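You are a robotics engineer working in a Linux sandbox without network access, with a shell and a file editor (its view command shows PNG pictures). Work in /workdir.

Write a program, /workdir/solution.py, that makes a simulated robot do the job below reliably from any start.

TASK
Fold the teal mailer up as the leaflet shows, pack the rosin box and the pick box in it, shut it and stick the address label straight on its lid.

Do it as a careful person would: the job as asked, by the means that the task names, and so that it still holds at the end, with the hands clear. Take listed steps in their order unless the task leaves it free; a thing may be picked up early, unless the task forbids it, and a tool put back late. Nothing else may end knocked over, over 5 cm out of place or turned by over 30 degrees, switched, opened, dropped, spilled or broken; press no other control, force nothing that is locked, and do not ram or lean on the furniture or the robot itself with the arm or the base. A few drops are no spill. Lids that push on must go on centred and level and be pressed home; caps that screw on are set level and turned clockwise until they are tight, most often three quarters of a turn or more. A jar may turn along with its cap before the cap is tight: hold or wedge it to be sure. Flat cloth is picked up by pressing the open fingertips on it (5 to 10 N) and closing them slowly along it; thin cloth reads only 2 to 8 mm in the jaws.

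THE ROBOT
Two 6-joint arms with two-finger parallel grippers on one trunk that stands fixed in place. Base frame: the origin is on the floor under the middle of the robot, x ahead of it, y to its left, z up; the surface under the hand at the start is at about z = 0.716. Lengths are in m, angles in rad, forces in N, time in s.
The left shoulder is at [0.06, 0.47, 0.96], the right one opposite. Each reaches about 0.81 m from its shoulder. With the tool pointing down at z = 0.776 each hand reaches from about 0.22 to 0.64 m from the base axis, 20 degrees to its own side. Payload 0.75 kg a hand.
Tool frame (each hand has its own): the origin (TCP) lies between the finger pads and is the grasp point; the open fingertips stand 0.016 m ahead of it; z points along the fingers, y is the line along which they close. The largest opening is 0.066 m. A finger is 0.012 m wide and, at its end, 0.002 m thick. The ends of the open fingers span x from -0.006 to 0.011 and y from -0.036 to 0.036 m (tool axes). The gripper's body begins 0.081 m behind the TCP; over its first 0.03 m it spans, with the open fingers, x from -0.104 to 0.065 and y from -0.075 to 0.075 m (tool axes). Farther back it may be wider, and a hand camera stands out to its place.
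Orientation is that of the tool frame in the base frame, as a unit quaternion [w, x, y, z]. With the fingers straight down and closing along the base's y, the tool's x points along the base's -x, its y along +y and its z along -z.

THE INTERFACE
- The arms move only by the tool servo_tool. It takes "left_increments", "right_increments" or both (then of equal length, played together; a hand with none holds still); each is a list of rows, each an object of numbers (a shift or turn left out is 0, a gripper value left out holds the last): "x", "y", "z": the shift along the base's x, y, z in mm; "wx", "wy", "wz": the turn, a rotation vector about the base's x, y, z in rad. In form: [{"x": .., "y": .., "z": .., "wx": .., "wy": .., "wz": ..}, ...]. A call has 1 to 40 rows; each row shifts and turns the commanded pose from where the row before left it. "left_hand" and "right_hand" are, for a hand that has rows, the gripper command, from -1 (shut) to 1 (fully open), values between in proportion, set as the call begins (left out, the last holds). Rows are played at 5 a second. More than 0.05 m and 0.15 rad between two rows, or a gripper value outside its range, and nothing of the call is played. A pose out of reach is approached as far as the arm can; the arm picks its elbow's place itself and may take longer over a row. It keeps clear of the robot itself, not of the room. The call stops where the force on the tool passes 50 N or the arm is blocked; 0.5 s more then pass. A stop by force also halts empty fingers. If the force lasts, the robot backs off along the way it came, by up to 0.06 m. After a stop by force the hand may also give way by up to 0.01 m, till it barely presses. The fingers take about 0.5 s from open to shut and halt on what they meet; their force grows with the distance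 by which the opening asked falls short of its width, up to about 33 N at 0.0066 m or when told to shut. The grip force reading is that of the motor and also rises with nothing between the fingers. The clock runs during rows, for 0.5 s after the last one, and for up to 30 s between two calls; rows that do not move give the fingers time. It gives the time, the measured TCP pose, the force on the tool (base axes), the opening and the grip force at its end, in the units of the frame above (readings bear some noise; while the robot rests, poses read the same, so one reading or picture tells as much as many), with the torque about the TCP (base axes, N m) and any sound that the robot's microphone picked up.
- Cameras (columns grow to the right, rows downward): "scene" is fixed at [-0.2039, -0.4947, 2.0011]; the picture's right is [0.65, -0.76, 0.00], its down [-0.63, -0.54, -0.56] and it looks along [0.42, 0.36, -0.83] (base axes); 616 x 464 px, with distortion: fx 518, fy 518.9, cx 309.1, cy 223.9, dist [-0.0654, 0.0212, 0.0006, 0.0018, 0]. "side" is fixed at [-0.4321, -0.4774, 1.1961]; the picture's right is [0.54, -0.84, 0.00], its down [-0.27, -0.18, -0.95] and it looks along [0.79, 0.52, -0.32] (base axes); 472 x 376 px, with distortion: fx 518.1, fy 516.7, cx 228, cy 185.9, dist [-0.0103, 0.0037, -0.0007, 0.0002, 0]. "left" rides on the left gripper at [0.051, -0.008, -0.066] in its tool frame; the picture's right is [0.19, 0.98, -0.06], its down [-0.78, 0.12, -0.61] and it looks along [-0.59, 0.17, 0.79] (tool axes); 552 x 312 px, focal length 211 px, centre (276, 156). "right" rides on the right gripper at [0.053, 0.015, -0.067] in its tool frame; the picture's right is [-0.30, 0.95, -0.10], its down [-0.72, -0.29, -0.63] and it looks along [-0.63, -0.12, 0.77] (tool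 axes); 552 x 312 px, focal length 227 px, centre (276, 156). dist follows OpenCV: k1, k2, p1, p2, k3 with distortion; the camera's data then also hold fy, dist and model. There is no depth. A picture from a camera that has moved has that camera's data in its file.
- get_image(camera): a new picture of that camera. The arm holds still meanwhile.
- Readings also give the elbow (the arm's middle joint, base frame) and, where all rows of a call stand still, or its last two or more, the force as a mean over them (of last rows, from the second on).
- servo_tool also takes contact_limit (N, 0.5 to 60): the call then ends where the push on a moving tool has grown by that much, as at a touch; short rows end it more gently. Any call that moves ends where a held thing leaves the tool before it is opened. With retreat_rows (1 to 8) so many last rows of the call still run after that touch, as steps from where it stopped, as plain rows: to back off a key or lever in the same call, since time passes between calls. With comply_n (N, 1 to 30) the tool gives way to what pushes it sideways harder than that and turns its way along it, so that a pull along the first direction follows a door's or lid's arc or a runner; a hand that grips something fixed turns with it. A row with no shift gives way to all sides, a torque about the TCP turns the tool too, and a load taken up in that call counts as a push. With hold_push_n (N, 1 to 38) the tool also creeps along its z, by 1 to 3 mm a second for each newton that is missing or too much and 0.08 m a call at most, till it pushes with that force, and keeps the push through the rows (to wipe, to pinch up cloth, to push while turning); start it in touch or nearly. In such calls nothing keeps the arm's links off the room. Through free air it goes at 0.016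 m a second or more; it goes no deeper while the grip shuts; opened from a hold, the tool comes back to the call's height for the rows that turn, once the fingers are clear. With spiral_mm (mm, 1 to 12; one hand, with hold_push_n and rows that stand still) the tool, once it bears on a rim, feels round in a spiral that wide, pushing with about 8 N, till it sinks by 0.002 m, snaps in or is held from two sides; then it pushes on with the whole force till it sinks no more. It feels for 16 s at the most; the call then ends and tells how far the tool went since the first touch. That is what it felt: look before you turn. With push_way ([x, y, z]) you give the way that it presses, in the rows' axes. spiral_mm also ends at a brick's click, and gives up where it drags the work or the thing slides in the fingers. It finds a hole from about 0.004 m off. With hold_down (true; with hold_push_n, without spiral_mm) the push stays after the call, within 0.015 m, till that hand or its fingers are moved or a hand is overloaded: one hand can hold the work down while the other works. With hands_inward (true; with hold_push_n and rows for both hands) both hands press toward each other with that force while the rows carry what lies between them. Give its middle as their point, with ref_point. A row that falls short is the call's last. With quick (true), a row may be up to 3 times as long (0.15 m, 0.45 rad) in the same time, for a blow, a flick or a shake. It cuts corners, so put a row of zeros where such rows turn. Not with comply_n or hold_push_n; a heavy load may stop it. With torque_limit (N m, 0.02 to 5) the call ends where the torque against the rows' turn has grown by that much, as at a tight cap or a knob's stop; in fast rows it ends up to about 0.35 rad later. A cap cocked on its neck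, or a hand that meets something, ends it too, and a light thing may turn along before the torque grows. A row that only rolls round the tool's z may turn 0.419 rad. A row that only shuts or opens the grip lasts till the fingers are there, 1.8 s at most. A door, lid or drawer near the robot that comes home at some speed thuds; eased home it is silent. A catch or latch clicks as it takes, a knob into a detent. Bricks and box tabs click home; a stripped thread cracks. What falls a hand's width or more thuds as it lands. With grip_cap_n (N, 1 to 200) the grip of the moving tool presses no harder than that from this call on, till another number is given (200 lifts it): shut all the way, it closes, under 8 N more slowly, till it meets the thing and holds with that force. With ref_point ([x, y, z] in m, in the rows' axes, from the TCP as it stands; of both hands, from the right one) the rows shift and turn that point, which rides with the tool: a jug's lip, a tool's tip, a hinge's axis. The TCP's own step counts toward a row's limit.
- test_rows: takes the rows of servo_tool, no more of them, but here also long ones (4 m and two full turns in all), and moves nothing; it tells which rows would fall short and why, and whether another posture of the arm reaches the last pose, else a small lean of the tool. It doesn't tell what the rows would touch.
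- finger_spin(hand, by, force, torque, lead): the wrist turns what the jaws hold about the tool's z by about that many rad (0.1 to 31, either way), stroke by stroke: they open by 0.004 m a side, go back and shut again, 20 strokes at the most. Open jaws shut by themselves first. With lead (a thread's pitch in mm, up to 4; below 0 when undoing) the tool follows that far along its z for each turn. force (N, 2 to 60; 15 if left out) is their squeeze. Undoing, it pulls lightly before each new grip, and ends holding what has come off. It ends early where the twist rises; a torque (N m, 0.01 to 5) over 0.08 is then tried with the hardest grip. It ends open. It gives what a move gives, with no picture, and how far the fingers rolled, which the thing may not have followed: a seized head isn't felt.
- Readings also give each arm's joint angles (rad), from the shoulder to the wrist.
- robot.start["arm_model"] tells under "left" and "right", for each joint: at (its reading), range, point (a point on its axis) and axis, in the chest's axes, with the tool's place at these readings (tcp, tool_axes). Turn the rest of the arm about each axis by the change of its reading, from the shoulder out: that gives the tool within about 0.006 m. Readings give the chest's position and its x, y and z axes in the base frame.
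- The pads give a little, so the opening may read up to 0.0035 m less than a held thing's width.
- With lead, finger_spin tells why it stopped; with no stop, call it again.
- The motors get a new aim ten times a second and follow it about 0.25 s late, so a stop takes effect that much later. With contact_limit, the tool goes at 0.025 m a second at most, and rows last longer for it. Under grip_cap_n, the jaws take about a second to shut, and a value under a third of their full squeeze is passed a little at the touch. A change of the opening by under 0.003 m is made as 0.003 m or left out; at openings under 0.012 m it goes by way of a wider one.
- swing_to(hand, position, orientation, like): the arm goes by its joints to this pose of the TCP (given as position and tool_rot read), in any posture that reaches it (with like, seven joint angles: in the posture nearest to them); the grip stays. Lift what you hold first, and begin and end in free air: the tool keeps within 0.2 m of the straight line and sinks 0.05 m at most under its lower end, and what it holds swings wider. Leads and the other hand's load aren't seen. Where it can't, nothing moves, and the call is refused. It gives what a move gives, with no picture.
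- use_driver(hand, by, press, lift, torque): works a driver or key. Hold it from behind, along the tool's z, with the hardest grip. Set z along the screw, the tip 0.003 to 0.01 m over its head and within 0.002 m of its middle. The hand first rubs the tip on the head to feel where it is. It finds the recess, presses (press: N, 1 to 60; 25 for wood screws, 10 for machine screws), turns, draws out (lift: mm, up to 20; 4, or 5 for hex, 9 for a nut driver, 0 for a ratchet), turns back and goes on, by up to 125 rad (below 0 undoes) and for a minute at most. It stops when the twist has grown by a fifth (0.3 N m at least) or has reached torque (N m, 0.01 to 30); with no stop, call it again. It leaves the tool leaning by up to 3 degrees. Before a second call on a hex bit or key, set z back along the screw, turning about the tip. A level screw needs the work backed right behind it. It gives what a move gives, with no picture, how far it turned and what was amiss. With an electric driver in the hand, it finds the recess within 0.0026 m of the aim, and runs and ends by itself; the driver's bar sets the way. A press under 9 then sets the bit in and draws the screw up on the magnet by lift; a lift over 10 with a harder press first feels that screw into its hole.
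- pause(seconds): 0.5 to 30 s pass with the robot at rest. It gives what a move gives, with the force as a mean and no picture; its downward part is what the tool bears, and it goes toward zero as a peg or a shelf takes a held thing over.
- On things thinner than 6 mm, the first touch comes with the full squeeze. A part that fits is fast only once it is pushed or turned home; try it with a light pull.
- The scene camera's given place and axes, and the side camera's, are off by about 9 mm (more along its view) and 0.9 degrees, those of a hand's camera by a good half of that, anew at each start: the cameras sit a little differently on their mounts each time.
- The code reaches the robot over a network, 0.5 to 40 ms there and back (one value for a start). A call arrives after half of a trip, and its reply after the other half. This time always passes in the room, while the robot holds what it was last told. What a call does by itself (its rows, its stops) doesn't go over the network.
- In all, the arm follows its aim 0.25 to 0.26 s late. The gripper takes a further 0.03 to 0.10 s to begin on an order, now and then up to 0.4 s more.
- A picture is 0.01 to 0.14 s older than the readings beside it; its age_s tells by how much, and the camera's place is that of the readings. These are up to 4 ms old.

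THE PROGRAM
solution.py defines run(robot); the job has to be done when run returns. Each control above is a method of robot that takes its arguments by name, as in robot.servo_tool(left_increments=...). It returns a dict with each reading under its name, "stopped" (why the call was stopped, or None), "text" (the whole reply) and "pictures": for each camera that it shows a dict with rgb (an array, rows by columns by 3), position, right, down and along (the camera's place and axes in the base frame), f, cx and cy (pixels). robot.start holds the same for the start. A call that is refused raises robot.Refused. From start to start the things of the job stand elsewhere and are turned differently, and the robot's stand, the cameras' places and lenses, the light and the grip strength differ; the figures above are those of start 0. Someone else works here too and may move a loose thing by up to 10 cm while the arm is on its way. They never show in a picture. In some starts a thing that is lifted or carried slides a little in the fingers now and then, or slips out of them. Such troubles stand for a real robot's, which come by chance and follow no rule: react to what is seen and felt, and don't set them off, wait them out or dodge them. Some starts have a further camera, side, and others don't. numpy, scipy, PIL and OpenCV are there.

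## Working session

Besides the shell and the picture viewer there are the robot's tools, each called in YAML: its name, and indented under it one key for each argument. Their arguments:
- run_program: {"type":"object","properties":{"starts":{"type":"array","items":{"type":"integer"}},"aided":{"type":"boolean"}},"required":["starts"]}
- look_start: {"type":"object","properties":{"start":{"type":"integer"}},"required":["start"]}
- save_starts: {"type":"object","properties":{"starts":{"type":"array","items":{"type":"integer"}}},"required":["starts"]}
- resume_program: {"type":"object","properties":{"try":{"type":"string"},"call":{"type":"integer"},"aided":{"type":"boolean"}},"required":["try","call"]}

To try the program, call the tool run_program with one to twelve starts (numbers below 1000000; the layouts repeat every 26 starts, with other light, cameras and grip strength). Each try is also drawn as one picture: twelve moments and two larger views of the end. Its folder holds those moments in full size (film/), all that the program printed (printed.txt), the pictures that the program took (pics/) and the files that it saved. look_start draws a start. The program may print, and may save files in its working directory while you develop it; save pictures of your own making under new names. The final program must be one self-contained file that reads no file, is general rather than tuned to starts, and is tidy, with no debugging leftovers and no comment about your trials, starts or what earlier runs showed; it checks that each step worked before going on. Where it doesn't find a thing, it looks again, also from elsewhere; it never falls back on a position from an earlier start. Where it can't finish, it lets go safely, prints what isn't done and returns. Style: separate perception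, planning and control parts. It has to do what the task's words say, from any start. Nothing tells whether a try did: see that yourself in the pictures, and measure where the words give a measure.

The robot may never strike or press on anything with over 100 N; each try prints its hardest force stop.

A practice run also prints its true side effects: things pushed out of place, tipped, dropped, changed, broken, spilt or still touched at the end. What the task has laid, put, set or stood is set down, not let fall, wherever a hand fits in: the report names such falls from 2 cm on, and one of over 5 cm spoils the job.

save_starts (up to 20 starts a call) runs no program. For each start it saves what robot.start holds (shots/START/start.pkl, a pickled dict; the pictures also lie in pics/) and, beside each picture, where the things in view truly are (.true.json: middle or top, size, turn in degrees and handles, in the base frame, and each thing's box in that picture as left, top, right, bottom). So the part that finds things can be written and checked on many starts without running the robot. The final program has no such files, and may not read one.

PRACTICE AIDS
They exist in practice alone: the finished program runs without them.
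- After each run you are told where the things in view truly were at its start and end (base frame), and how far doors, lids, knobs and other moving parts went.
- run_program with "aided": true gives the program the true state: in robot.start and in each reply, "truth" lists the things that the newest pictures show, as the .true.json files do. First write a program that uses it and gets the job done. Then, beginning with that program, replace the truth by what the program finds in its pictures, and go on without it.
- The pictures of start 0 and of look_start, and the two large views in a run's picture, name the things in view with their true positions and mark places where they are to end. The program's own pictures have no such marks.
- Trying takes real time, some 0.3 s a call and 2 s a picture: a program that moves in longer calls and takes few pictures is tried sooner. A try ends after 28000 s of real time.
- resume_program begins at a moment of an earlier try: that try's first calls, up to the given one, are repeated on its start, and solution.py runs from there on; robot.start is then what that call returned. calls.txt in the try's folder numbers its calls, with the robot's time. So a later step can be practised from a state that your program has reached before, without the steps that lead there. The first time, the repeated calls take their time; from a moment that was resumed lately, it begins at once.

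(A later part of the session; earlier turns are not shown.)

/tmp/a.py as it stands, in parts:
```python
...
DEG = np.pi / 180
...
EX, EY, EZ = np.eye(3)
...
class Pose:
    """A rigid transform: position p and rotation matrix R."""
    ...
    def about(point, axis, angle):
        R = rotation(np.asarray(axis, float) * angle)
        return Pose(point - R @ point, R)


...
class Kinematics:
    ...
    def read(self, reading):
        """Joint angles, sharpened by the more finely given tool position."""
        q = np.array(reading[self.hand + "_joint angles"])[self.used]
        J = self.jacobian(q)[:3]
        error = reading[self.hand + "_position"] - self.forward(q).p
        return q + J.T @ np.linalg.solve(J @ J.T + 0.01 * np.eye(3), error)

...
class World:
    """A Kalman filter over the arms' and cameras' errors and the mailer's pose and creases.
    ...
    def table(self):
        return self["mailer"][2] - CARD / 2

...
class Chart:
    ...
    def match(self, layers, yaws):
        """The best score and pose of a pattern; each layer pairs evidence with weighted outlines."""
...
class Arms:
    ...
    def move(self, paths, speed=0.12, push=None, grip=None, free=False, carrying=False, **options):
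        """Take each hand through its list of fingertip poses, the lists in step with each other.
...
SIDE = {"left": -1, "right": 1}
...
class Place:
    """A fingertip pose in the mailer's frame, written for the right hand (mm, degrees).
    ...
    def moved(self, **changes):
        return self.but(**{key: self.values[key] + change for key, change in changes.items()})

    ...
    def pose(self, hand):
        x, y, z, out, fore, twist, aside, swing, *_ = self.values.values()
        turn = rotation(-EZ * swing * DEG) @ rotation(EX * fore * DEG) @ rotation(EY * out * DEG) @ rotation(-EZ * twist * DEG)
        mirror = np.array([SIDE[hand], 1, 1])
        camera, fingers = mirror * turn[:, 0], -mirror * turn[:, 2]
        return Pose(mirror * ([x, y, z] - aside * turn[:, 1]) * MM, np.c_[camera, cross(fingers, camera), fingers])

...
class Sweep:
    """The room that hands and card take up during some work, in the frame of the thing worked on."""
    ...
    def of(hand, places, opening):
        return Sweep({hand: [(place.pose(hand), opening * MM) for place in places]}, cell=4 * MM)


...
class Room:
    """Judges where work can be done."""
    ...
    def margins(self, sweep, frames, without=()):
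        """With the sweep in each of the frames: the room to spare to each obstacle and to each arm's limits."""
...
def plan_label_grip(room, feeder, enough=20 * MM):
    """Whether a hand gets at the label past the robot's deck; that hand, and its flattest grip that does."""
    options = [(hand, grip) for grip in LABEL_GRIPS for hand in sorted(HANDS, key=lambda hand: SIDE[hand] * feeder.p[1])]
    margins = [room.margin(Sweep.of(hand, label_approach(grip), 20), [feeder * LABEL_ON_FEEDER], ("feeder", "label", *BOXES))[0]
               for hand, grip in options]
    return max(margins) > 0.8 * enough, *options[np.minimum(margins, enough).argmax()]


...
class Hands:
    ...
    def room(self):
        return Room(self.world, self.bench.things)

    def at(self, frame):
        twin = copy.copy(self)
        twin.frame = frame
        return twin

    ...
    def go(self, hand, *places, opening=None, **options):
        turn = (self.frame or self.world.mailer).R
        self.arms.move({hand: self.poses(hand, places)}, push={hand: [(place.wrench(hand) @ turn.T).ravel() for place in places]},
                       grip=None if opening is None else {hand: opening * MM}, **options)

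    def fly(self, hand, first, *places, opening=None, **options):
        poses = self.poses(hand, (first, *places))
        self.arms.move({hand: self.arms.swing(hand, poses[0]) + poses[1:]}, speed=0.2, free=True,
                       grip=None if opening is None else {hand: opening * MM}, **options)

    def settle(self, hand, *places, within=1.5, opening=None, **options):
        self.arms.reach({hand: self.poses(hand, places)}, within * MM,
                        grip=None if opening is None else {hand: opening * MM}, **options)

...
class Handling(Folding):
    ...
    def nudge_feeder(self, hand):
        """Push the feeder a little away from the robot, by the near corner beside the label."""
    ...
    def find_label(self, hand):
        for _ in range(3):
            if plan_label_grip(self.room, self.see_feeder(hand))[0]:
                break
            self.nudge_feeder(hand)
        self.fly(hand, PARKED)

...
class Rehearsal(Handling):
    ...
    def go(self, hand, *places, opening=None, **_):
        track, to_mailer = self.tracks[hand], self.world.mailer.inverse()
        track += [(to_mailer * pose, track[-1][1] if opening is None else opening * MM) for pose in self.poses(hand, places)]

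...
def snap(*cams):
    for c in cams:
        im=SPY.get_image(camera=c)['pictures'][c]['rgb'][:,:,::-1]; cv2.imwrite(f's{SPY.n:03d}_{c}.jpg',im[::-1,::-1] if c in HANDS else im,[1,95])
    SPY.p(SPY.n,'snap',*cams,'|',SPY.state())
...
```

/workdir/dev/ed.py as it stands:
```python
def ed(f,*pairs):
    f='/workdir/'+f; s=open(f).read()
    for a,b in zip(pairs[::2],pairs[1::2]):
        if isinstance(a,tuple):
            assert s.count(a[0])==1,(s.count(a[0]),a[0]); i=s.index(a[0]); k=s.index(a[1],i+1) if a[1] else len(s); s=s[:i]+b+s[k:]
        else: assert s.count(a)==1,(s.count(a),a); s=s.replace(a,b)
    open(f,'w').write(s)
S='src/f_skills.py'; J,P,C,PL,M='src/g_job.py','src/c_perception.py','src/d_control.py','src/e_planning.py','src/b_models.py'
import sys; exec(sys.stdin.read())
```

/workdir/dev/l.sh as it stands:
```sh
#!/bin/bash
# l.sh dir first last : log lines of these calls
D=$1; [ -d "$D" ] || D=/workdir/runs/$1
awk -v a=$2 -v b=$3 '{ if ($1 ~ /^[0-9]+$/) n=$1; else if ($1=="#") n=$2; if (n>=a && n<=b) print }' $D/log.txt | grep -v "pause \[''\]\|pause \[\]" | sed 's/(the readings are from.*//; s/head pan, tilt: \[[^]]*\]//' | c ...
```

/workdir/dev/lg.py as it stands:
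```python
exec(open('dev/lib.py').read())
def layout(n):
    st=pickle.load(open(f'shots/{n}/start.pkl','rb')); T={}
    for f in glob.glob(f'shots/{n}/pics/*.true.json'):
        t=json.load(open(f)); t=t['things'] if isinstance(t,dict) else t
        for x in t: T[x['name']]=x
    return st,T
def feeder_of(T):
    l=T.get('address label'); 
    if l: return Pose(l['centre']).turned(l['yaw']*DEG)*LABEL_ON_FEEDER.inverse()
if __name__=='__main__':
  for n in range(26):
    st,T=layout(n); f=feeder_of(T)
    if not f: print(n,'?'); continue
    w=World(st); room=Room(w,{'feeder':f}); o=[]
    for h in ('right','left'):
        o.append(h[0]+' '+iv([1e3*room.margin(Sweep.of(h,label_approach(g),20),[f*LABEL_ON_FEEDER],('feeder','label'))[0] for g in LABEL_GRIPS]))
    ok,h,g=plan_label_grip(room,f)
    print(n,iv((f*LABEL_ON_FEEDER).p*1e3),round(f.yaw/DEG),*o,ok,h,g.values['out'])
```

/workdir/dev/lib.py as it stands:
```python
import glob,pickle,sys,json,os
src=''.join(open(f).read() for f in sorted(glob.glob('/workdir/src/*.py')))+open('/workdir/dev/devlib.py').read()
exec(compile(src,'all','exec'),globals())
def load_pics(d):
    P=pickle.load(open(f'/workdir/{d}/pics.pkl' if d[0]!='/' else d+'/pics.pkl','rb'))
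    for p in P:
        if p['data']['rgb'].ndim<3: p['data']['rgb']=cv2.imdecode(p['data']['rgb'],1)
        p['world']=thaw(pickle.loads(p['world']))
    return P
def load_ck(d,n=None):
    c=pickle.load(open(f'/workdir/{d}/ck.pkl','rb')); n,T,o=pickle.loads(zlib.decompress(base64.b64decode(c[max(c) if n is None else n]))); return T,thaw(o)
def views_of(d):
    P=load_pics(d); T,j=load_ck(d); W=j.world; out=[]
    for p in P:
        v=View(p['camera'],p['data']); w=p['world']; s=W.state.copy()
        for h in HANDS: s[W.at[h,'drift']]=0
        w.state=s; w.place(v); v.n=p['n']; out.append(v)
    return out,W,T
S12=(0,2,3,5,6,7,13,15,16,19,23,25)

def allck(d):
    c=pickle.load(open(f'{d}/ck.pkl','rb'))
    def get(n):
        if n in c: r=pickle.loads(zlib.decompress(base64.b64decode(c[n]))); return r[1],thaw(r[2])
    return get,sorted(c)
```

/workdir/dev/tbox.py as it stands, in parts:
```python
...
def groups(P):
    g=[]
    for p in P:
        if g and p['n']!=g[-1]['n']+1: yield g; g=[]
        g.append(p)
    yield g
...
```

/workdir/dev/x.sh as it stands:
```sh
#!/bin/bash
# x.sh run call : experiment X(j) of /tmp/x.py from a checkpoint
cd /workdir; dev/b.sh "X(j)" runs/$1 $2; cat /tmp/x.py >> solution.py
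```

View /workdir/v/a.png

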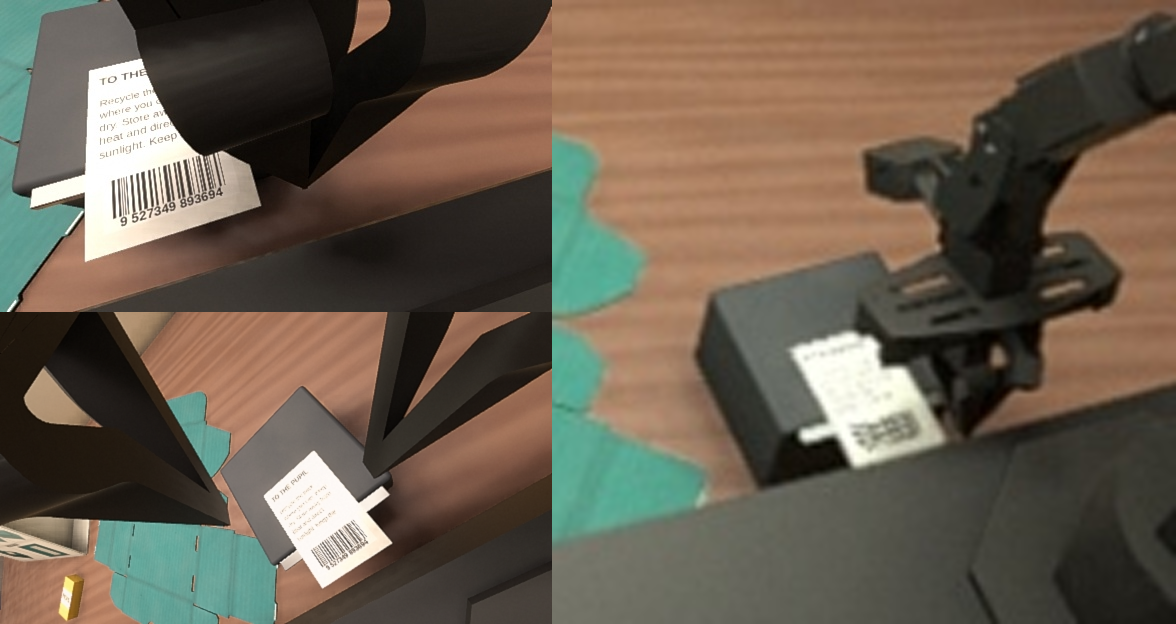

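```bash
cd /workdir && cat > /tmp/t.py <<'E'
__name__='x'; exec(open('dev/lg.py').read())
opts=[(Place(48,-74,61,fore=-10,twist=90),0)]+[(Place(50,-77,62,fore=f,twist=t,out=o,aside=-33),66) for t,f,o in((30,-5,0),(30,-10,0),(30,-15,0),(45,-5,0),(45,-10,0),(55,-8,0),(35,-10,8))]
for n in (0,2,3,5,14,18,20,23,19):
    st,T=layout(n); f=feeder_of(T); w=World(st); room=Room(w,{'feeder':f}); o=[]
    for p,op in opts:
        m=room.margins(Sweep.of('right',[p.moved(z=60),p],op),[f],('feeder','label')); k=min(m,key=lambda k:m[k][0]); o.append(f"{m[k][0]*1e3:.0f}{k[-4:]}")
    print(n,*o)
E
python3 /tmp/t.py
```

```text
0 38foot 40deck 46deck 52deck 42deck 48deck 44foot 44deck
2 -2foot 4foot 8deck 12deck 5deck 8deck 8deck 8deck
3 15foot 25deck 28deck 32deck 17foot 25foot 16foot 26foot
5 5foot 8deck 13deck 19deck 9deck 14deck 13deck 13deck
14 25foot 29deck 35deck 40deck 31deck 37deck 30foot 33deck
18 39deck 36deck 42deck 48deck 36deck 42deck 40deck 42deck
20 28foot 34deck 40deck 46deck 32deck 38deck 35deck 42deck
23 -5deck -10deck -8deck -7deck -8deck -7deck -6deck -9deck
19 23deck 19deck 22deck 25deck 23deck 26deck 26deck 20deck
```

```bash
cd /workdir && python3 dev/ed.py <<'E'
ed(S,("    def nudge_feeder(self, hand):","    def find_label(self, hand):"),'''    def nudge_feeder(self, hand):
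        """Push the feeder a little away from the robot, with the fingers astride the near corner beside the label.

        The push comes from a finger's upright pad: its sloping back would wedge the feeder onto the table.
        """
        touch, feeder = Place(50, -77, 62, fore=-11, twist=32, aside=-33), self.bench.things["feeder"]
        arc = [feeder * Pose.about(-0.16 * SIDE[hand] * EX, EZ, SIDE[hand] * angle * DEG) for angle in range(0, 17, 4)]
        self.at(feeder).fly(hand, touch.moved(z=60), opening=66)
        self.at(feeder).settle(hand, touch.moved(z=22))
        self.arms.move({hand: [frame * touch.pose(hand) for frame in arc]}, speed=0.04)
        self.bench.things["feeder"] = arc[-1]
        self.at(arc[-1]).go(hand, touch.moved(y=-10), touch.moved(y=-10, z=60))

''')
E
cat > /tmp/x.py <<'E'
def X(j):
    hand='right'
    j.nudge_feeder(hand); snap('right','scene')
    j.find_label(hand); snap('scene')
    print(plan_label_grip(j.room,j.bench.things['feeder'])[2].values)
E
dev/x.sh 098_start54 59
```

```text
(no output)
```

resume_program:
  try: "098_start54"
  call: 59
  aided: true

```text
start 54: the program ran to its end; ended at 138 s after 20 calls; force stops 0; side effects: none; picture: runs/099_start54/film.png
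truly, at the start (base frame, m): teal mailer middle [0.346, -0.091, 0.73], turned -128.0 degrees; rosin box middle [0.319, 0.278, 0.74], turned -120.0 degrees; teal mailer inside top [0.349, -0.093, 0.732], turned -128.0 degrees; pick box middle [0.414, 0.218, 0.738], turned -131.0 degrees; address label middle [0.234, -0.382, 0.804], turned -88.0 degrees; teal mailer back wall middle [0.414, -0.144, 0.73], turned to -0.0 degrees (shut 90.0, open 0.0); teal mailer right back ear middle [0.342, -0.232, 0.73], turned to 0.0 degrees (shut 90.0, open 0.0); teal mailer lid middle [0.48, -0.195, 0.73], turned to -0.0 degrees (shut 90.0, open 0.0); teal mailer right outer wall middle [0.269, -0.19, 0.73], turned to -0.0 degrees (shut 90.0, open 0.0); teal mailer right lid wing middle [0.415, -0.278, 0.73], turned to 0.0 degrees (shut 90.0, open 0.0); teal mailer right wall top middle [0.248, -0.217, 0.73], turned to 0.0 degrees (shut 90.0, open 0.0); teal mailer left back ear middle [0.482, -0.053, 0.73], turned to 0.0 degrees (shut 90.0, open 0.0); teal mailer front wall middle [0.279, -0.039, 0.73], turned to 0.0 degrees (shut 90.0, open 0.0); teal mailer right inner wall middle [0.227, -0.244, 0.73], turned to 0.0 degrees (shut 90.0, open 0.0); teal mailer right front ear middle [0.21, -0.129, 0.73], turned to -0.0 degrees (shut 90.0, open 0.0); teal mailer left lid wing middle [0.544, -0.112, 0.73], turned to 0.0 degrees (shut 90.0, open 0.0)
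truly, at the end (base frame, m): teal mailer middle [0.346, -0.091, 0.73], turned -128.0 degrees; rosin box middle [0.319, 0.278, 0.74], turned -120.0 degrees; teal mailer inside top [0.349, -0.093, 0.732], turned -128.0 degrees; pick box middle [0.414, 0.218, 0.738], turned -131.0 degrees; address label middle [0.286, -0.397, 0.804], turned -66.0 degrees; teal mailer right inner wall middle [0.227, -0.244, 0.73], turned to 0.0 degrees (shut 90.0, open 0.0); teal mailer right wall top middle [0.248, -0.217, 0.73], turned to 0.0 degrees (shut 90.0, open 0.0); teal mailer right front ear middle [0.21, -0.129, 0.73], turned to -0.0 degrees (shut 90.0, open 0.0); teal mailer right outer wall middle [0.269, -0.19, 0.73], turned to -0.0 degrees (shut 90.0, open 0.0); teal mailer right back ear middle [0.342, -0.232, 0.73], turned to 0.0 degrees (shut 90.0, open 0.0); label feeder middle [0.323, -0.38, 0.766], turned -66.0 degrees; teal mailer front wall middle [0.279, -0.039, 0.73], turned to 0.0 degrees (shut 90.0, open 0.0); teal mailer right lid wing middle [0.415, -0.278, 0.73], turned to 0.0 degrees (shut 90.0, open 0.0); teal mailer back wall middle [0.414, -0.144, 0.73], turned to -0.0 degrees (shut 90.0, open 0.0); teal mailer lid middle [0.48, -0.195, 0.73], turned to -0.0 degrees (shut 90.0, open 0.0); teal mailer left front ear middle [0.35, 0.05, 0.73], turned to -0.0 degrees (shut 90.0, open 0.0)
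truly, parts that move: teal mailer back wall turns from 90 (shut) to 0 (open) degrees: -0 at the start, -0 to -0 on the way, -0 at the end; teal mailer right back ear turns from 90 (shut) to 0 (open) degrees: 0 at the start, 0 to 0 on the way, 0 at the end; teal mailer lid turns from 90 (shut) to 0 (open) degrees: -0 at the start, -0 to -0 on the way, -0 at the end; teal mailer right outer wall turns from 90 (shut) to 0 (open) degrees: -0 at the start, -0 to -0 on the way, -0 at the end; teal mailer right lid wing turns from 90 (shut) to 0 (open) degrees: 0 at the start, 0 to 0 on the way, 0 at the end; teal mailer right wall top turns from 90 (shut) to 0 (open) degrees: 0 at the start, 0 to 0 on the way, 0 at the end; teal mailer left back ear turns from 90 (shut) to 0 (open) degrees: 0 at the start, 0 to 0 on the way, 0 at the end; teal mailer front wall turns from 90 (shut) to 0 (open) degrees: 0 at the start, 0 to 0 on the way, 0 at the end
{'x': 18, 'y': -36, 'z': 0, 'out': 70, 'fore': 0.0, 'twist': 90, 'aside': 0.0, 'swing': 18, 'press': 0.0, 'inward': 0.0, 'forward': 0.0}
```

```bash
cd /workdir && d=$(ls runs | tail -1); echo $d; CUT=200 dev/l.sh $d 58 200
```

```text
099_start54
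# 59 nudge_feeder right
60 R 356,130,115 w66.0 | M346,-91,730/-128 R319,278,740/-120 P414,218,738/-131 A234,-382,804/-88 
61 R 356,129,77 | 
62 R 330,173,53 e12,-8,-2 F15,-9,5 | A259,-391,804/-77 
63 R 326,175,114 | A259,-392,804/-77 
65 snap right scene |  M346,-91,730/-128 R319,278,740/-120 P414,218,738/-131 A259,-392,804/-77
# 65 find_label right
66 R 275,116,147 | 
68 R 302,164,137 | 
  note feeder 0.94 262,-391/-75 err 3,1,-2/2
  note feeder 0.93 261,-392/-77 err 2,0,-2/-0
# 69 nudge_feeder right
70 R 340,165,114 | 
71 R 340,164,77 | 
72 R 306,203,51 e13,-6,-3 F18,-11,8 | A285,-397,804/-66 
73 R 304,205,114 | A286,-397,804/-66 
74 R 262,138,149 | 
76 R 281,190,136 | 
  note feeder 0.93 289,-396/-64 err 3,1,-2/2
  note feeder 0.92 288,-396/-66 err 2,1,-2/0
78 R 224,-72,150 | 
79 snap scene |  M346,-91,730/-128 R319,278,740/-120 P414,218,738/-131 A286,-397,804/-66
```

```bash
cd /workdir && ls runs/097_*/ck.pkl; grep -m2 "out of reach" runs/097_start32/log.txt | cut -c1-500; grep "^# \|plan" runs/097_start32/log.txt | head -20 | cut -c1-200; echo; grep "^# \|plan" runs/097_start101/log.txt | cut -c1-170 | head -80
```

```text
160 L -193,-24,8 e27,35,6 R 196,-27,2 e46,-91,1 F2,-4,17 | left hand out of reach, approached as far as the arm can: row 2 (row 2: the arm would meet the robot's body; short by 0.025 m and 
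189 L -191,-21,9 e17,23,8 R 197,-28,2 e19,-48,1 F0,-3,16 | left hand out of reach, approached as far as the arm can: row 2 (row 2: the arm would meet the robot's body; short by 0.025 m and 
# 39 look_around
# 55 take_box left pick box
# 66 put_box left 382,344/7
# 71 take_box left rosin box
# 82 put_box left 254,296/109
# 89 raise_back_wall left
# 93 pinch left fore
# 105 pinch left fore
# 119 pinch left fore
  plan R325,-60/-66 L310,-120/-74 L385,-40/-82 L R355,0/-90 L R L L L R L L R R L
# 147 drag 309,-96/-83
# 157 drag 325,-60/-66
# 160 recover
# 168 look_around
  plan R325,-60/-66 L310,-60/-74 R385,-20/-82 L R355,0/-90 L R L L L R L L R R L
# 186 drag 314,-80/-75
# 189 recover
# 197 look_around
  plan R325,-60/-66 L310,-40/-74 R385,-20/-82 L R355,0/-90 L R L L L R L L R R L
# 215 drag 314,-78/-76

# 43 look_around
  plan L400,40/-98 R R R L R L370,40/-90 R L L R R L L R L R
# 59 take_box left pick box
# 70 put_box left 558,344/28
# 75 take_box left rosin box
# 86 put_box left 414,376/64
# 91 drag 400,40/-98
  plan L400,40/-98 R R R L R L370,40/-90 R L L R R L L R L R
# 101 drag 400,40/-98
  plan L400,40/-98 R R R L R L370,40/-90 R L L R R L L R L R
# 111 drag 400,40/-98
  plan L400,40/-98 R R R L R L370,40/-90 R L L R R L L R L R
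# 121 drag 400,40/-98
  plan L400,40/-98 R R R L R L370,40/-90 R L L R R L L R L R
# 131 drag 400,40/-98
# 141 raise_back_wall left
# 145 pinch left fore
# 159 pinch left fore
# 171 pinch left fore
# 198 raise_front_wall left
# 198 pinch left fore
  plan R400,40/-98 R L R L370,40/-90 R L L R R L L R L R
# 231 drag 400,40/-98
  plan R400,40/-98 R L R L370,40/-90 R L L R R L L R L R
# 241 drag 400,40/-98
  plan R400,40/-98 R L R L370,40/-90 R L L R R L L R L R
# 251 drag 400,40/-98
  plan R400,40/-98 R L R L370,40/-90 R L L R R L L R L R
# 261 drag 400,40/-98
  plan R400,40/-98 R L R L370,40/-90 R L L R R L L R L R
# 271 drag 400,40/-98
# 281 fold_back_wall right
  plan R400,40/-98 L R L370,40/-90 R L L R R L L R L R
# 300 drag 400,40/-98
  plan R400,40/-98 L R L370,40/-90 R L L R R L L R L R
# 310 drag 400,40/-98
  plan R400,40/-98 L R L370,40/-90 R L L R R L L R L R
# 320 drag 400,40/-98
  plan R400,40/-98 L R L370,40/-90 R L L R R L L R L R
# 330 drag 400,40/-98
  plan R400,40/-98 L R L370,40/-90 R L L R R L L R L R
# 340 drag 400,40/-98
# 350 fold_front_wall right
  plan L400,40/-98 R L370,40/-90 R L L R R L L R L R
# 373 drag 400,40/-98
  plan L400,40/-98 R L370,40/-90 R L L R R L L R L R
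# 383 drag 400,40/-98
  plan L400,40/-98 R L370,40/-90 R L L R R L L R L R
# 393 drag 400,40/-98
  plan L400,40/-98 R L370,40/-90 R L L R R L L R L R
# 403 drag 400,40/-98
  plan L400,40/-98 R L370,40/-90 R L L R R L L R L R
# 413 drag 400,40/-98
# 423 fold_ears left
  plan R400,40/-98 L400,20/-90 R L L R R L L R L R
# 451 drag 400,40/-98
  plan R400,40/-98 L400,20/-90 R L L R R L L R L R
# 461 drag 400,40/-98
  plan R400,40/-98 L400,20/-90 R L L R R L L R L R
# 471 drag 400,40/-98
  plan R400,40/-98 L400,20/-90 R L L R R L L R L R
# 481 drag 400,40/-98
  plan R400,40/-98 L400,20/-90 R L L R R L L R L R
# 491 drag 400,40/-98
# 501 fold_ears right
  plan L370,40/-90 R L L R R L L R L R
# 529 drag 370,40/-90
  plan L370,40/-90 R L L R R L L R L R
# 539 drag 370,40/-90
  plan L370,40/-90 R L L R R L L R L R
# 549 drag 370,40/-90
  plan L370,40/-90 R L L R R L L R L R
# 559 drag 370,40/-90
# 569 fold_side left
# 569 pinch left out
# 598 square_front left
# 601 lock_side left
# 621 fold_side right
# 621 pinch right out
# 650 lock_side rightls: cannot access 'runs/097_*/ck.pkl': No such file or directory
```

```bash
cd /workdir && CUT=170 dev/l.sh 097_start101 91 122; CUT=170 dev/l.sh 097_start101 145 184 | grep -v "see"; cat dev/pinch.py; python3 dev/pinch.py back 097
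```

```text
91 L -362,-83,126 |
# 91 drag 400,40/-98
92 L -134,-2,12 e1,-2,0 w0.0 |
93 R 135,-1,12 w0.0 |
94 L -183,3,2 e-4,0,0 R 78,79,1 e-3,2,0 | M360,14,727/-110
95 L -136,0,131 R 134,1,130 |
96 L -224,-73,150 w65.9 |
97 R 225,-71,149 w65.9 |
  see 1116/1252 err 1,5/-0.1
  plan L400,40/-98 R R R L R L370,40/-90 R L L R R L L R L R
# 101 drag 400,40/-98
102 L -136,-2,10 e-1,-2,-2 w0.0 |
103 R 136,-1,11 e1,-1,-1 w0.0 |
104 L -169,0,2 e-3,-1,0 R 97,58,1 | M371,22,727/-108
105 L -136,0,131 R 134,1,130 |
106 L -224,-72,150 w65.5 |
107 R 225,-71,150 w65.9 |
  see 1129/1240 err 1,4/0.1
  plan L400,40/-98 R R R L R L370,40/-90 R L L R R L L R L R
# 111 drag 400,40/-98
112 L -135,-1,11 w0.0 |
113 R 136,-1,11 w0.0 |
114 L -158,-1,2 e-3,0,1 R 110,47,1 | M377,26,727/-106
115 L -136,0,130 R 134,0,130 |
116 L -225,-73,149 w65.9 |
117 R 225,-72,149 w65.9 |
  see 1159/1246 err 1,4/-0.4
  plan L400,40/-98 R R R L R L370,40/-90 R L L R R L L R L R
# 121 drag 400,40/-98
122 L -136,-1,11 w0.0 |
145 R 41,-15,4 F-9,-2,24 |
# 145 pinch left fore
146 L -99,84,31 |
150 L -101,82,5 e-1,-2,-2 |
151 L -99,84,8 | M385,31,727/-104
152 L -99,85,7 |
153 L -100,84,2 F0,-1,21 |
154 L -99,84,1 e1,0,2 F-5,-10,14 w64.8 |
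155 L -99,85,1 F-2,-7,37 |
156 L -99,85,1 F-2,-6,34 |
157 L -104,72,13 e-4,-5,0 F7,14,15 w55.9 | LBE=1 M385,32,727/-103
158 L -104,72,13 e-4,-5,0 F6,13,14 |
159 L -101,78,75 w65.9 |
# 159 pinch left fore
160 L -99,83,31 | lid=-1
164 L -100,83,6 |
165 L -100,85,2 F1,3,23 |
166 L -100,85,1 F-4,-10,15 w65.1 |
167 L -100,86,0 e0,2,1 F1,4,38 w64.0 |
168 L -100,86,0 e0,2,1 F0,-3,36 |
169 L -106,72,12 e-6,-4,-1 F5,12,15 w55.9 | back=2 M383,33,727/-102
170 L -106,72,12 e-6,-4,-1 F5,12,15 |
171 L -101,78,73 w65.9 |
# 171 pinch left fore
172 L -100,83,31 |
176 L -100,84,7 |
177 L -100,83,1 F-3,-4,22 |
178 L -100,84,-1 F-5,-10,12 w65.1 |
179 L -100,85,-1 F0,1,37 |
180 L -100,85,0 F-5,-10,31 |
181 L -106,76,13 e-6,-1,0 F10,21,8 w59.2 | back=25 LBE=4 M381,35,727/-100
182 L -106,75,13 e-6,-1,0 F10,19,10 |
183 L -100,77,75 w65.9 | back=5 LBE=1
184 L -109,88,38 e-2,-4,-4 w54.0 | lid=-2
import re,sys,glob
for d in sorted(sum([glob.glob(f'/workdir/runs/{a}*') for a in sys.argv[2:]],[])):
    L=open(d+'/log.txt').read().split('\n'); step=''
    for i,l in enumerate(L):
        m=re.match(r'# (\d+) (\w+) ?(\w*)',l)
        if not m: continue
        if m[2]!='pinch': step='x_'+l.split()[-1] if m[2]=='raise_wall' else m[2]; continue
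        if not re.search(sys.argv[1],step): continue
        rows=[x for x in L[i+1:i+30] if re.match(r'\d+ [LR] ',x)]
        k=next((n for n,x in enumerate(rows) if int(x.split()[2].split(',')[2])>50),None)
        if k is None or k<7: continue
        r=rows[k-6:k+1]; g=lambda p,x:(re.search(p,x) or [0,''])[1]
        M=[g(r' M(\S+)',x) for x in rows[:k+1] if ' M' in x]
        print(d[14:].replace('_start','/'),m[1],step.split('_')[1][:2],m[3][0],'|',r[0].split()[2],'|',r[1].split()[2].split(',')[2],g(r' F(\S+)',r[1]),'|',g(r' F(\S+)',r[2]),'|',r[3].split()[2],g(r' w(\S+)',r[3]),'|',r[4].split()[2],g(r' F(\S+)',r[4]),'w',g(r' w(\S+)',r[4]),g(r'\| (.*?)( M|$)',r[4])[:24],M[-1] if M else '')
097/101 145 ba l | -100,84,2 | 1 -5,-10,14 | -2,-7,37 | -99,85,1  | -104,72,13 7,14,15 w 55.9 LBE=1 385,32,727/-103
097/101 159 ba l | -100,85,2 | 1 -4,-10,15 | 1,4,38 | -100,86,0  | -106,72,12 5,12,15 w 55.9 back=2 383,33,727/-102
097/101 171 ba l | -100,83,1 | -1 -5,-10,12 | 0,1,37 | -100,85,0  | -106,76,13 10,21,8 w 59.2 back=25 LBE=4 381,35,727/-100
097/32 93 ba l | -99,85,2 | 1 1,0,16 | 7,5,26 | -99,84,0 63.5 | -103,80,12 16,9,14 w 55.9 LBE=1 290,-132,719/-85
097/32 105 ba l | -100,85,2 | 1 -7,-6,17 | 6,2,23 | -100,85,0 64.6 | -103,80,12 11,8,15 w 55.9 back=2 
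097/32 119 ba l | -101,85,-1 | -1 -9,-4,12 | 6,6,26 | -101,83,-2 61.2 | -102,80,12 18,9,12 w 60.0 back=26 LBE=7 290,-132,719/-85
097/33 145 ba r | 99,85,2 | 0 7,-6,14 | 0,1,26 | 99,84,0 63.2 | 102,78,13 -10,9,12 w 61.2 back=25 RBE=3 356,42,722/-99
097/39 125 ba r | 100,84,2 | 1 6,-9,13 | 4,-4,35 | 100,85,0  | 104,77,13 -13,16,13 w 60.4 back=25 RBE=4 345,21,727/-84
097/52 111 ba r | 100,85,2 | 1 6,-7,12 | 0,4,38 | 100,86,1 63.6 | 104,78,13 -13,13,14 w 60.7 back=25 RBE=4 387,20,718/-93
097/53 93 ba l | -100,84,2 | 1 -7,-6,14 | 2,0,37 | -100,83,0 63.5 | -102,78,13 12,8,15 w 61.9 back=26 LBE=6 352,-48,725/-78
097/54 102 ba l | -100,85,2 | 1 -8,-9,12 | -4,-4,31 | -100,86,-1 65.1 | -104,77,13 15,12,14 w 60.4 back=25 LBE=2 349,-61,730/-88
097/60 115 ba l | -101,84,2 | 1 -6,-10,14 | -2,-3,39 | -100,84,0 61.4 | -104,75,13 10,14,14 w 59.8 back=24 LBE=4 368,7,721/-96
097/62 112 ba r | 99,86,3 | 1  | 4,-1,32 | 99,85,0 63.6 | 105,75,13 -11,12,15 w 61.0 back=25 RBE=2 366,16,724/-92
097/76 111 ba l | -99,85,2 | 1 -6,-8,13 | 3,3,33 | -99,85,-1  | -104,75,13 12,12,15 w 60.7 back=25 LBE=3 369,-37,729/-89
```

```bash
cd /workdir && python3 dev/pinch.py back 086 089 | cut -c1-120; echo; python3 dev/pinch.py 'front|side' 097 | cut -c1-120; grep -n "def pinch" -A24 /tmp/src_bak8/f_skills.py | sed -n 3,26p
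```

```text
086/26 111 ba r | 99,85,2 | 1 7,-9,14 | -3,6,38 | 100,84,0 62.6 | 104,76,13 -13,16,15 w 61.4 back=25 RBE=2 382,21,718/-9
086/27 93 ba l | -99,86,2 | 1 -5,-5,14 | 6,4,35 | -99,84,0 61.9 | -101,80,13 16,11,12 w 60.5 back=24 LBE=6 
086/30 101 ba r | 100,84,2 | 1 10,-10,16 | 0,3,38 | 100,84,0 63.0 | 103,76,13 -9,10,15 w 61.2 back=25 RBE=4 373,17,722/-
086/34 115 ba l | -99,84,2 | 1 -6,-10,14 | -5,-5,34 | -99,83,0 62.9 | -103,73,12 11,13,13 w 56.7 LBE=1 LW=1 367,-2,721/-
086/34 127 ba l | -100,84,2 | 1 -6,-10,13 | 2,2,38 | -100,84,0 61.6 | -103,76,13 11,16,13 w 60.1 back=25 LBE=4 365,0,721
086/35 111 ba l | -100,83,2 | 1 -8,-10,13 | 1,2,36 | -100,84,0 64.5 | -104,77,14 13,15,12 w 62.2 back=26 LBE=4 382,4,731
086/36 111 ba r | 101,85,2 | 1 8,-5,19 | -2,3,40 | 101,84,0 61.5 | 102,81,13 -12,8,15 w 60.5 back=24 RBE=7 
086/37 115 ba r | 100,84,2 | 1 8,-9,15 | 4,-3,30 | 100,84,0 62.4 | 102,76,13 -11,13,12 w 61.1 back=25 RBE=5 369,11,724/-
086/38 115 ba r | 100,85,2 | 1 8,-9,17 | -4,4,35 | 99,84,0 62.0 | 104,76,13 -10,9,10 w 60.1 back=24 RBE=4 342,59,716/-92
086/45 121 ba l | -100,84,2 | 1 -4,-12,17 | 1,2,37 | -100,84,0 62.9 | -104,72,12 8,13,14 w 54.8 back=1 LBE=1 387,80,723/
086/45 135 ba l | -101,84,0 | -1 -6,-13,18 | 2,4,38 | -100,84,-1 62.6 | -105,75,13 9,15,12 w 60.6 back=25 LBE=4 384,82,7
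086/49 103 ba r | 100,84,2 | 1 7,-6,14 | 2,1,36 | 100,84,0 62.4 | 102,78,12 -14,11,13 w 56.9 back=3 363,38,727/-97
086/49 115 ba r | 101,83,0 | -2 9,-7,13 | -1,2,36 | 101,82,-2 61.2 | 103,79,12 -14,12,11 w 59.7 back=28 RBE=8 363,38,727
089/41 101 ba r | 99,86,2 | 0  | 0,4,36 | 99,84,-1 61.9 | 104,73,11 -11,13,12 w 55.7 back=1 RBE=1 344,32,721/-81
089/41 114 ba r | 100,84,1 | 0 7,-10,15 | -2,3,39 | 99,83,-1 62.4 | 103,76,12 -12,15,12 w 61.0 back=26 RBE=4 343,31,721/
089/42 115 ba r | 100,84,2 | 0 9,-6,14 | -4,2,38 | 99,83,0 61.7 | 100,80,13 -19,11,13 w 60.5 back=25 RBE=6 354,76,719/-9
089/43 115 ba r | 99,84,2 | 1 9,-9,15 | -4,5,36 | 100,84,-1 64.2 | 103,76,13 -13,13,14 w 61.6 back=25 RBE=3 372,41,730/-
089/44 99 ba l | -100,86,2 | 1 -7,-11,14 | 3,6,40 | -100,85,0 61.4 | -104,76,13 11,15,12 w 60.5 back=24 LBE=3 384,23,713
089/47 101 ba r | 101,84,0 | 0 12,-9,14 | 0,2,32 | 101,84,-1 62.2 | 103,77,11 -14,8,12 w 57.1 back=2 368,56,723/-101
089/47 113 ba r | 101,84,0 | -1 10,-7,15 | 0,3,36 | 101,83,-2 63.1 | 103,79,12 -13,9,15 w 61.5 back=27 RBE=7 367,55,723/
089/48 115 ba r | 100,84,1 | 0 10,-8,17 | -6,6,36 | 100,83,0 62.4 | 103,76,13 -14,8,15 w 61.2 back=25 RBE=4 372,65,714/-
089/50 111 ba l | -100,84,2 | 1 -11,-12,15 | -3,-2,37 | -99,84,0 62.1 | -104,74,13 11,9,15 w 57.9 back=1 370,-40,729/-89
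089/50 124 ba l | -101,83,0 | -1 -10,-11,13 | -1,0,36 | -100,84,-1 62.7 | -105,75,12 10,9,16 w 60.8 back=26 LBE=6 368,-3
089/51 115 ba r | 101,85,2 | 1 6,-14,16 | -3,2,30 | 99,86,0 64.3 | 107,73,13 -8,15,15 w 60.1 back=24 RBE=3 350,7,716/-76
089/71 111 ba l | -101,83,1 | 1 -6,-13,19 | -3,1,39 | -100,84,0 62.9 | -106,74,13 7,14,14 w 61.5 back=25 LBE=4 379,79,72
089/75 105 ba l | -101,84,2 | 1 -6,-12,14 | -2,0,37 | -101,84,0 62.2 | -107,73,13 7,15,13 w 60.7 back=24 LBE=4 395,44,72

097/101 198 fr l | -101,-85,2 | 1  | 4,6,22 | -104,-86,0 59.6 | -103,-83,13 -10,-15,32 w 58.5 front=24 LFE=6 380,35,727/
097/101 569 si l | -192,0,2 | 2  | 4,4,17 | -193,-3,1 61.4 | -190,-4,13 -12,-12,32 w 60.3 LI=25 376,35,727/-94
097/101 621 si r | 193,-2,2 | 1  | -3,4,22 | 195,-4,0 62.2 | 191,-5,13 17,-12,30 w 58.8 RI=24 376,34,727/-94
097/33 172 fr l | -100,-85,1 | 0  | 5,4,20 | -103,-87,-1 59.7 | -100,-82,12 -9,-13,28 w 58.6 front=24 LFE=3 359,41,722/-
097/33 342 si l | -192,0,2 | 1  | 3,4,22 | -196,-4,0 61.2 | -189,-1,13 -13,-8,30 w 60.3 back=83 LI=25 343,-5,722/-90
097/33 393 si r | 193,-1,2 | 1  | -3,4,20 | 194,-3,0 60.0 | 190,-1,13 14,-11,31 w 59.2 RI=24 347,0,722/-90
097/39 157 fr r | 101,-84,1 | 1  | -6,6,21 | 102,-85,0 61.4 | 101,-82,13 14,-13,30 w 60.4 front=25 RFE=5 346,23,727/-85
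097/39 309 si l | -193,-1,3 | 2  | 7,10,18 | -195,-2,1 60.7 | -192,-3,14 -17,-13,35 w 59.7 LI=25 363,47,727/-89
097/39 359 si r | 193,-1,3 | 1  | -5,6,21 | 196,-3,1 62.7 | 189,-2,13 17,-11,30 w 59.1 RI=25 365,51,727/-88
097/52 139 fr l | -99,-84,2 | 1  | 7,3,19 | -101,-87,0 62.2 | -100,-82,13 -10,-14,31 w 60.7 front=26 LFE=3 390,20,718/-9
097/52 271 si l | -192,0,3 | 2  | 7,10,17 | -194,-2,1 61.4 | -190,-2,14 -13,-11,31 w 60.7 LI=25 408,18,718/-91
097/52 332 si r | 194,-1,2 | 1  | -1,4,26 | 195,-4,0 61.1 | 189,-1,13 11,-10,27 w 59.9 RI=25 382,2,718/-88
097/53 120 fr r | 100,-85,2 | 0  | -4,3,20 | 103,-87,0 60.3 | 101,-82,13 11,-15,32 w 59.3 front=25 RFE=2 356,-47,725/-79
097/53 260 si l | -193,-1,2 | 1  | 2,2,20 | -195,-4,1 61.4 | -190,-2,13 -16,-12,33 w 60.3 LI=25 389,-2,725/-87
097/53 312 si r | 192,0,2 | 1  | -5,5,20 | 194,-3,0 61.4 | 190,-2,14 14,-14,30 w 60.5 RI=26 391,-1,725/-87
097/54 130 fr r | 99,-86,1 | 0  | -6,3,18 | 102,-88,-1 60.0 | 99,-82,12 9,-13,29 w 59.0 front=25 RFE=2 355,-59,730/-88
097/54 176 fr r | 99,-85,1 | 0  | -7,3,19 | 102,-88,-1 61.1 | 100,-82,13 8,-13,31 w 59.7 front=33 RFE=2 358,-61,730/-87
097/54 336 si l | -194,-2,2 | 1  | 6,9,20 | -195,-3,0 60.2 | -191,-1,13 -13,-12,33 w 59.3 LI=25 391,18,730/-89
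097/54 390 si r | 192,0,3 | 2  | -6,6,21 | 195,-4,1 61.2 | 188,-1,13 12,-10,28 w 60.2 RI=25 394,19,730/-89
097/60 145 fr l | -100,-86,2 | 1  | 4,2,21 | -103,-86,1 60.4 | -100,-81,13 -10,-12,28 w 59.3 front=25 LFE=2 372,4,721/-9
097/60 284 si l | -191,-1,2 | 2  | 5,5,18 | -195,-3,1 62.6 | -189,-1,14 -12,-10,30 w 61.4 LI=25 395,4,721/-89
097/60 336 si r | 193,-2,2 | 1  | -2,7,23 | 194,-4,0 60.5 | 188,-2,13 10,-11,25 w 59.7 RI=25 396,6,721/-89
097/62 149 fr r | 100,-84,2 | 1  | -3,4,22 | 103,-88,0 60.8 | 98,-81,13 5,-6,23 w 58.8 front=24 RFE=5 367,23,724/-90
097/62 313 si l | -193,0,2 | 2  | 3,7,21 | -194,-2,1 60.5 | -187,0,13 -10,-6,29 w 59.8 LI=24 376,14,725/-91
097/62 365 si r | 193,-2,2 | 1  | -5,6,23 | 196,-4,0 64.1 | 186,-1,13 11,-7,26 w 59.4 RI=24 385,17,724/-91
097/76 164 fr r | 99,-85,2 | 1  | -5,3,21 | 102,-88,0 61.2 | 98,-80,13 8,-9,26 w 60.1 front=25 RFE=5 376,4,729/-90
097/76 315 si l | -193,-1,1 | 1  | 2,2,24 | -196,-5,0 61.4 | -187,-1,13 -10,-8,24 w 60.5 LI=24 378,-1,729/-90
097/76 366 si r | 192,-1,1 | 0  | -2,3,24 | 195,-5,0 62.0 | 188,-2,13 10,-8,27 w 61.0 RI=24 382,1,729/-90
125-        def leaning(angle, opening=66, press=0):
126-            return pivot.but(**{lean: way * angle}, press=press, aside=np.sign(pivot.values["aside"]) * opening / 2)
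127-
128-        self.fly(hand, pivot.moved(z=100), pivot.moved(z=30), opening=66)
129-        self.aim(hand)
130-        self.settle(hand, pivot.moved(z=5))
131-        self.go(hand, pivot, pivot.but(press=16), speed=0.03)
132-        card = self.point(hand, pivot)[2]
133-        self.go(hand, leaning(-4.2, press=16))
134-        table = self.point(hand, leaning(0, -66))[2]
135-        level = np.clip((table - card) / 66 / DEG, -3.2, -2) + 0.2
136-        self.go(hand, leaning(level, press=15), leaning(level, press=force))
137-        self.grip(hand, BITE, grip_cap_n=9)
138-        lifting = [leaning(level + lift, 61, force + lift) for lift in (0.3, 0.6, 0.9, 1.2)]
139-        pivot = pivot.moved(**{"y": -3 * way} if lean == "fore" else {"x": -3})
140-        self.go(hand, *lifting, *[leaning(angle, 61, force + 1) for angle in range(23)])
141-        opening = self.grip(hand, BITE)
142-        self.go(hand, leaning(22, press=8), leaning(22), leaning(22).moved(z=5), leaning(22).moved(z=60), opening=66, grip_cap_n=200)
143-        return BITE + 0.7 < opening < 64.5
144-
145:    def pinch_up(self, *how):
146-        """Raise a flat flap by the few degrees that let a finger under it."""
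147-        for _ in range(3):
148-            if self.pinch(*how):
```

```bash
cd /workdir && sed -n 146,184p src/b_models.py
```

```text
        self.parent = parent
        self.pivot = np.r_[pivot, 0] * MM
        self.axis = np.asarray(axis, float)
        self.outline = np.c_[outline, np.zeros(len(outline))] * MM


def die_cut():
    def both_sides(half):
        return half + [(-x, y) for x, y in half[::-1]]

    panels = {
        "floor": Panel(None, (0, 0), EX, both_sides([(93.2, -54), (93.2, 54)])),
        "front": Panel("floor", (0, -54), -EX, both_sides([(90, -116.3), (90, -54)])),
        "back": Panel("floor", (0, 54), EX, both_sides([(90, 54), (90, 117)])),
        "lid": Panel("back", (0, 117), EX, both_sides([(82, 117), (82, 221.7)])),
        "tuck": Panel("lid", (0, 221.7), EX,
                      both_sides([(77.6, 221.7), (77, 256), (74.5, 266), (68, 274), (58, 277.3)])),
    }
    ear = [(90, 57), (134, 57), (138, 61), (138, 98.5), (113.5, 113), (90, 114.5)]
    for side, sign in (("left", -1), ("right", 1)):
        for name, parent, outline in (
                ("front ear", "front", [(x, -y) for x, y in ear]),
                ("back ear", "back", ear),
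                ("outer", "floor", [(93.2, -55.3), (156.2, -55.3), (156.2, 55.3), (93.2, 55.3)]),
                ("top", side + " outer", [(156.2, -51.5), (163.2, -51.2), (163.2, 51.2), (156.2, 51.5)]),
                ("inner", side + " top", [(163.2, -51.2), (222, -48.3), (222, 48.3), (163.2, 51.2)]),
                ("wing", "lid", [(82, 119), (93, 121), (105, 128), (115, 137), (134.3, 163),
                                 (134.3, 196), (82, 213)])):
            panels[f"{side} {name}"] = Panel(parent, (sign * outline[0][0], 0), -sign * EY,
                                             [(sign * x, y) for x, y in outline])
    return panels


PANELS = die_cut()
CREASES = [name for name in PANELS if name != "floor"]


# The other things: footprint and height in metres. The boxes' sizes vary by about a tenth.
BOXES = {"rosin box": (0.040, 0.040, 0.022), "pick box": (0.046, 0.076, 0.021)}
```

```bash
cd /workdir && cat > dev/drags.py <<'E'
import re,sys,glob,numpy as np
for d in sorted(sum([glob.glob(f'/workdir/runs/{a}*') for a in sys.argv[1:]],[])):
    L=open(d+'/log.txt').read().split('\n'); M=None; o=[]; cur=None; step='0'
    for l in L+['# 0 end']:
        if l.startswith('#') or l.startswith('  plan'):
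            if cur is not None:
                a,g=cur; w=np.array([1,1,2.6]); u=(g-a)*w; v=(M-a)*w; o.append(f"{step}:{np.linalg.norm(u):.0f}>{np.linalg.norm(u-v):.0f}"); cur=None
            m=re.match(r'# \d+ drag (\S+),(\S+)/(\S+)',l)
            if m: cur=(M,np.array(m.groups(),float))
            m=re.match(r'# \d+ ((raise|fold|pack|shut)\w*)',l)
            if m: step=''.join(x[0] for x in m[1].split('_'))
        m=re.search(r' M(-?\d+),(-?\d+),\d+/(-?\d+)',l)
        if m: M=np.array(m.groups(),float)
    print(d[14:],*o[:14])
E
python3 dev/drags.py 086 089 097
```

```text
086_start26 0:155>20 0:50>3 ffw:15>6 fw:16>5
086_start27 fbw:66>13 fbw:13>3 ffw:16>5
086_start30 0:95>6 fbw:22>8 ffw:40>6 fs:11>5
086_start34 0:116>20 0:38>3 fbw:25>12 ffw:47>18 ffw:26>6
086_start35 0:125>8 0:39>3 rbw:7>7 fe:18>5 fs:9>6 fs:6>6
086_start36 0:95>21 0:40>5 rbw:68>12 rbw:12>3 ffw:64>15 ffw:15>3 ffw:12>4 fs:26>4
086_start37 0:114>27 0:52>8
086_start38 0:105>10 0:46>3 fbw:60>11
086_start45 0:85>20 0:20>8 0:8>5 rbw:13>3 fe:55>23 fe:80>11 fs:17>7
086_start49 0:76>19 fbw:37>12 fe:61>22 fe:22>4
089_start41 0:51>18 rw:15>3 fbw:24>9 fbw:9>8 fbw:8>4
089_start42 0:136>12 0:52>4 fbw:62>7 ffw:8>1 fe:25>2
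089_start43 0:112>18 0:18>4
089_start44 0:112>11 0:9>3 ffw:16>7
089_start47 0:96>6 rw:21>6 ffw:63>6 fe:23>4
089_start48 0:122>5 0:40>7 fbw:48>3 ffw:26>3 fs:8>2
089_start50 0:106>9 0:40>3 rw:41>4 rw:14>0 ffw:42>5 fw:13>2
089_start51 0:109>15 0:69>7 rw:93>9 fbw:125>8 ffw:24>5 fe:71>6 fs:45>8
089_start71 0:85>20 0:20>4 fe:64>6 fs:49>6 fw:11>6 sl:18>18
089_start75 0:78>6 fe:32>1 fw:16>2
097_start101 0:78>57 0:57>43 0:43>34 0:34>28 0:28>23 rfw:21>20 rfw:20>18 rfw:18>17 rfw:17>16 rfw:16>15 fbw:15>14 fbw:14>14 fbw:14>14 fbw:14>13
097_start32 rbw:41>11 rbw:68>68 rbw:35>35 rbw:32>32 rbw:31>31 rbw:37>18
097_start33 0:127>9 0:32>4 rfw:32>1 fbw:43>3 ffw:8>4 fe:36>3
097_start39 0:55>27 0:27>16 0:16>10 fbw:77>16 fe:51>10
097_start52 0:154>26 0:57>6 fs:29>3
097_start53 fbw:62>9
097_start54 0:124>19 ffw:121>10 ffw:10>2 fe:47>3
097_start60 0:115>9 0:26>6 fbw:20>7
097_start62 0:130>6 0:39>3 rbw:10>7 rfw:11>9 ffw:14>6 fs:40>8
097_start76 0:105>10 0:39>3 rbw:38>4 rfw:15>1 ffw:10>5
```

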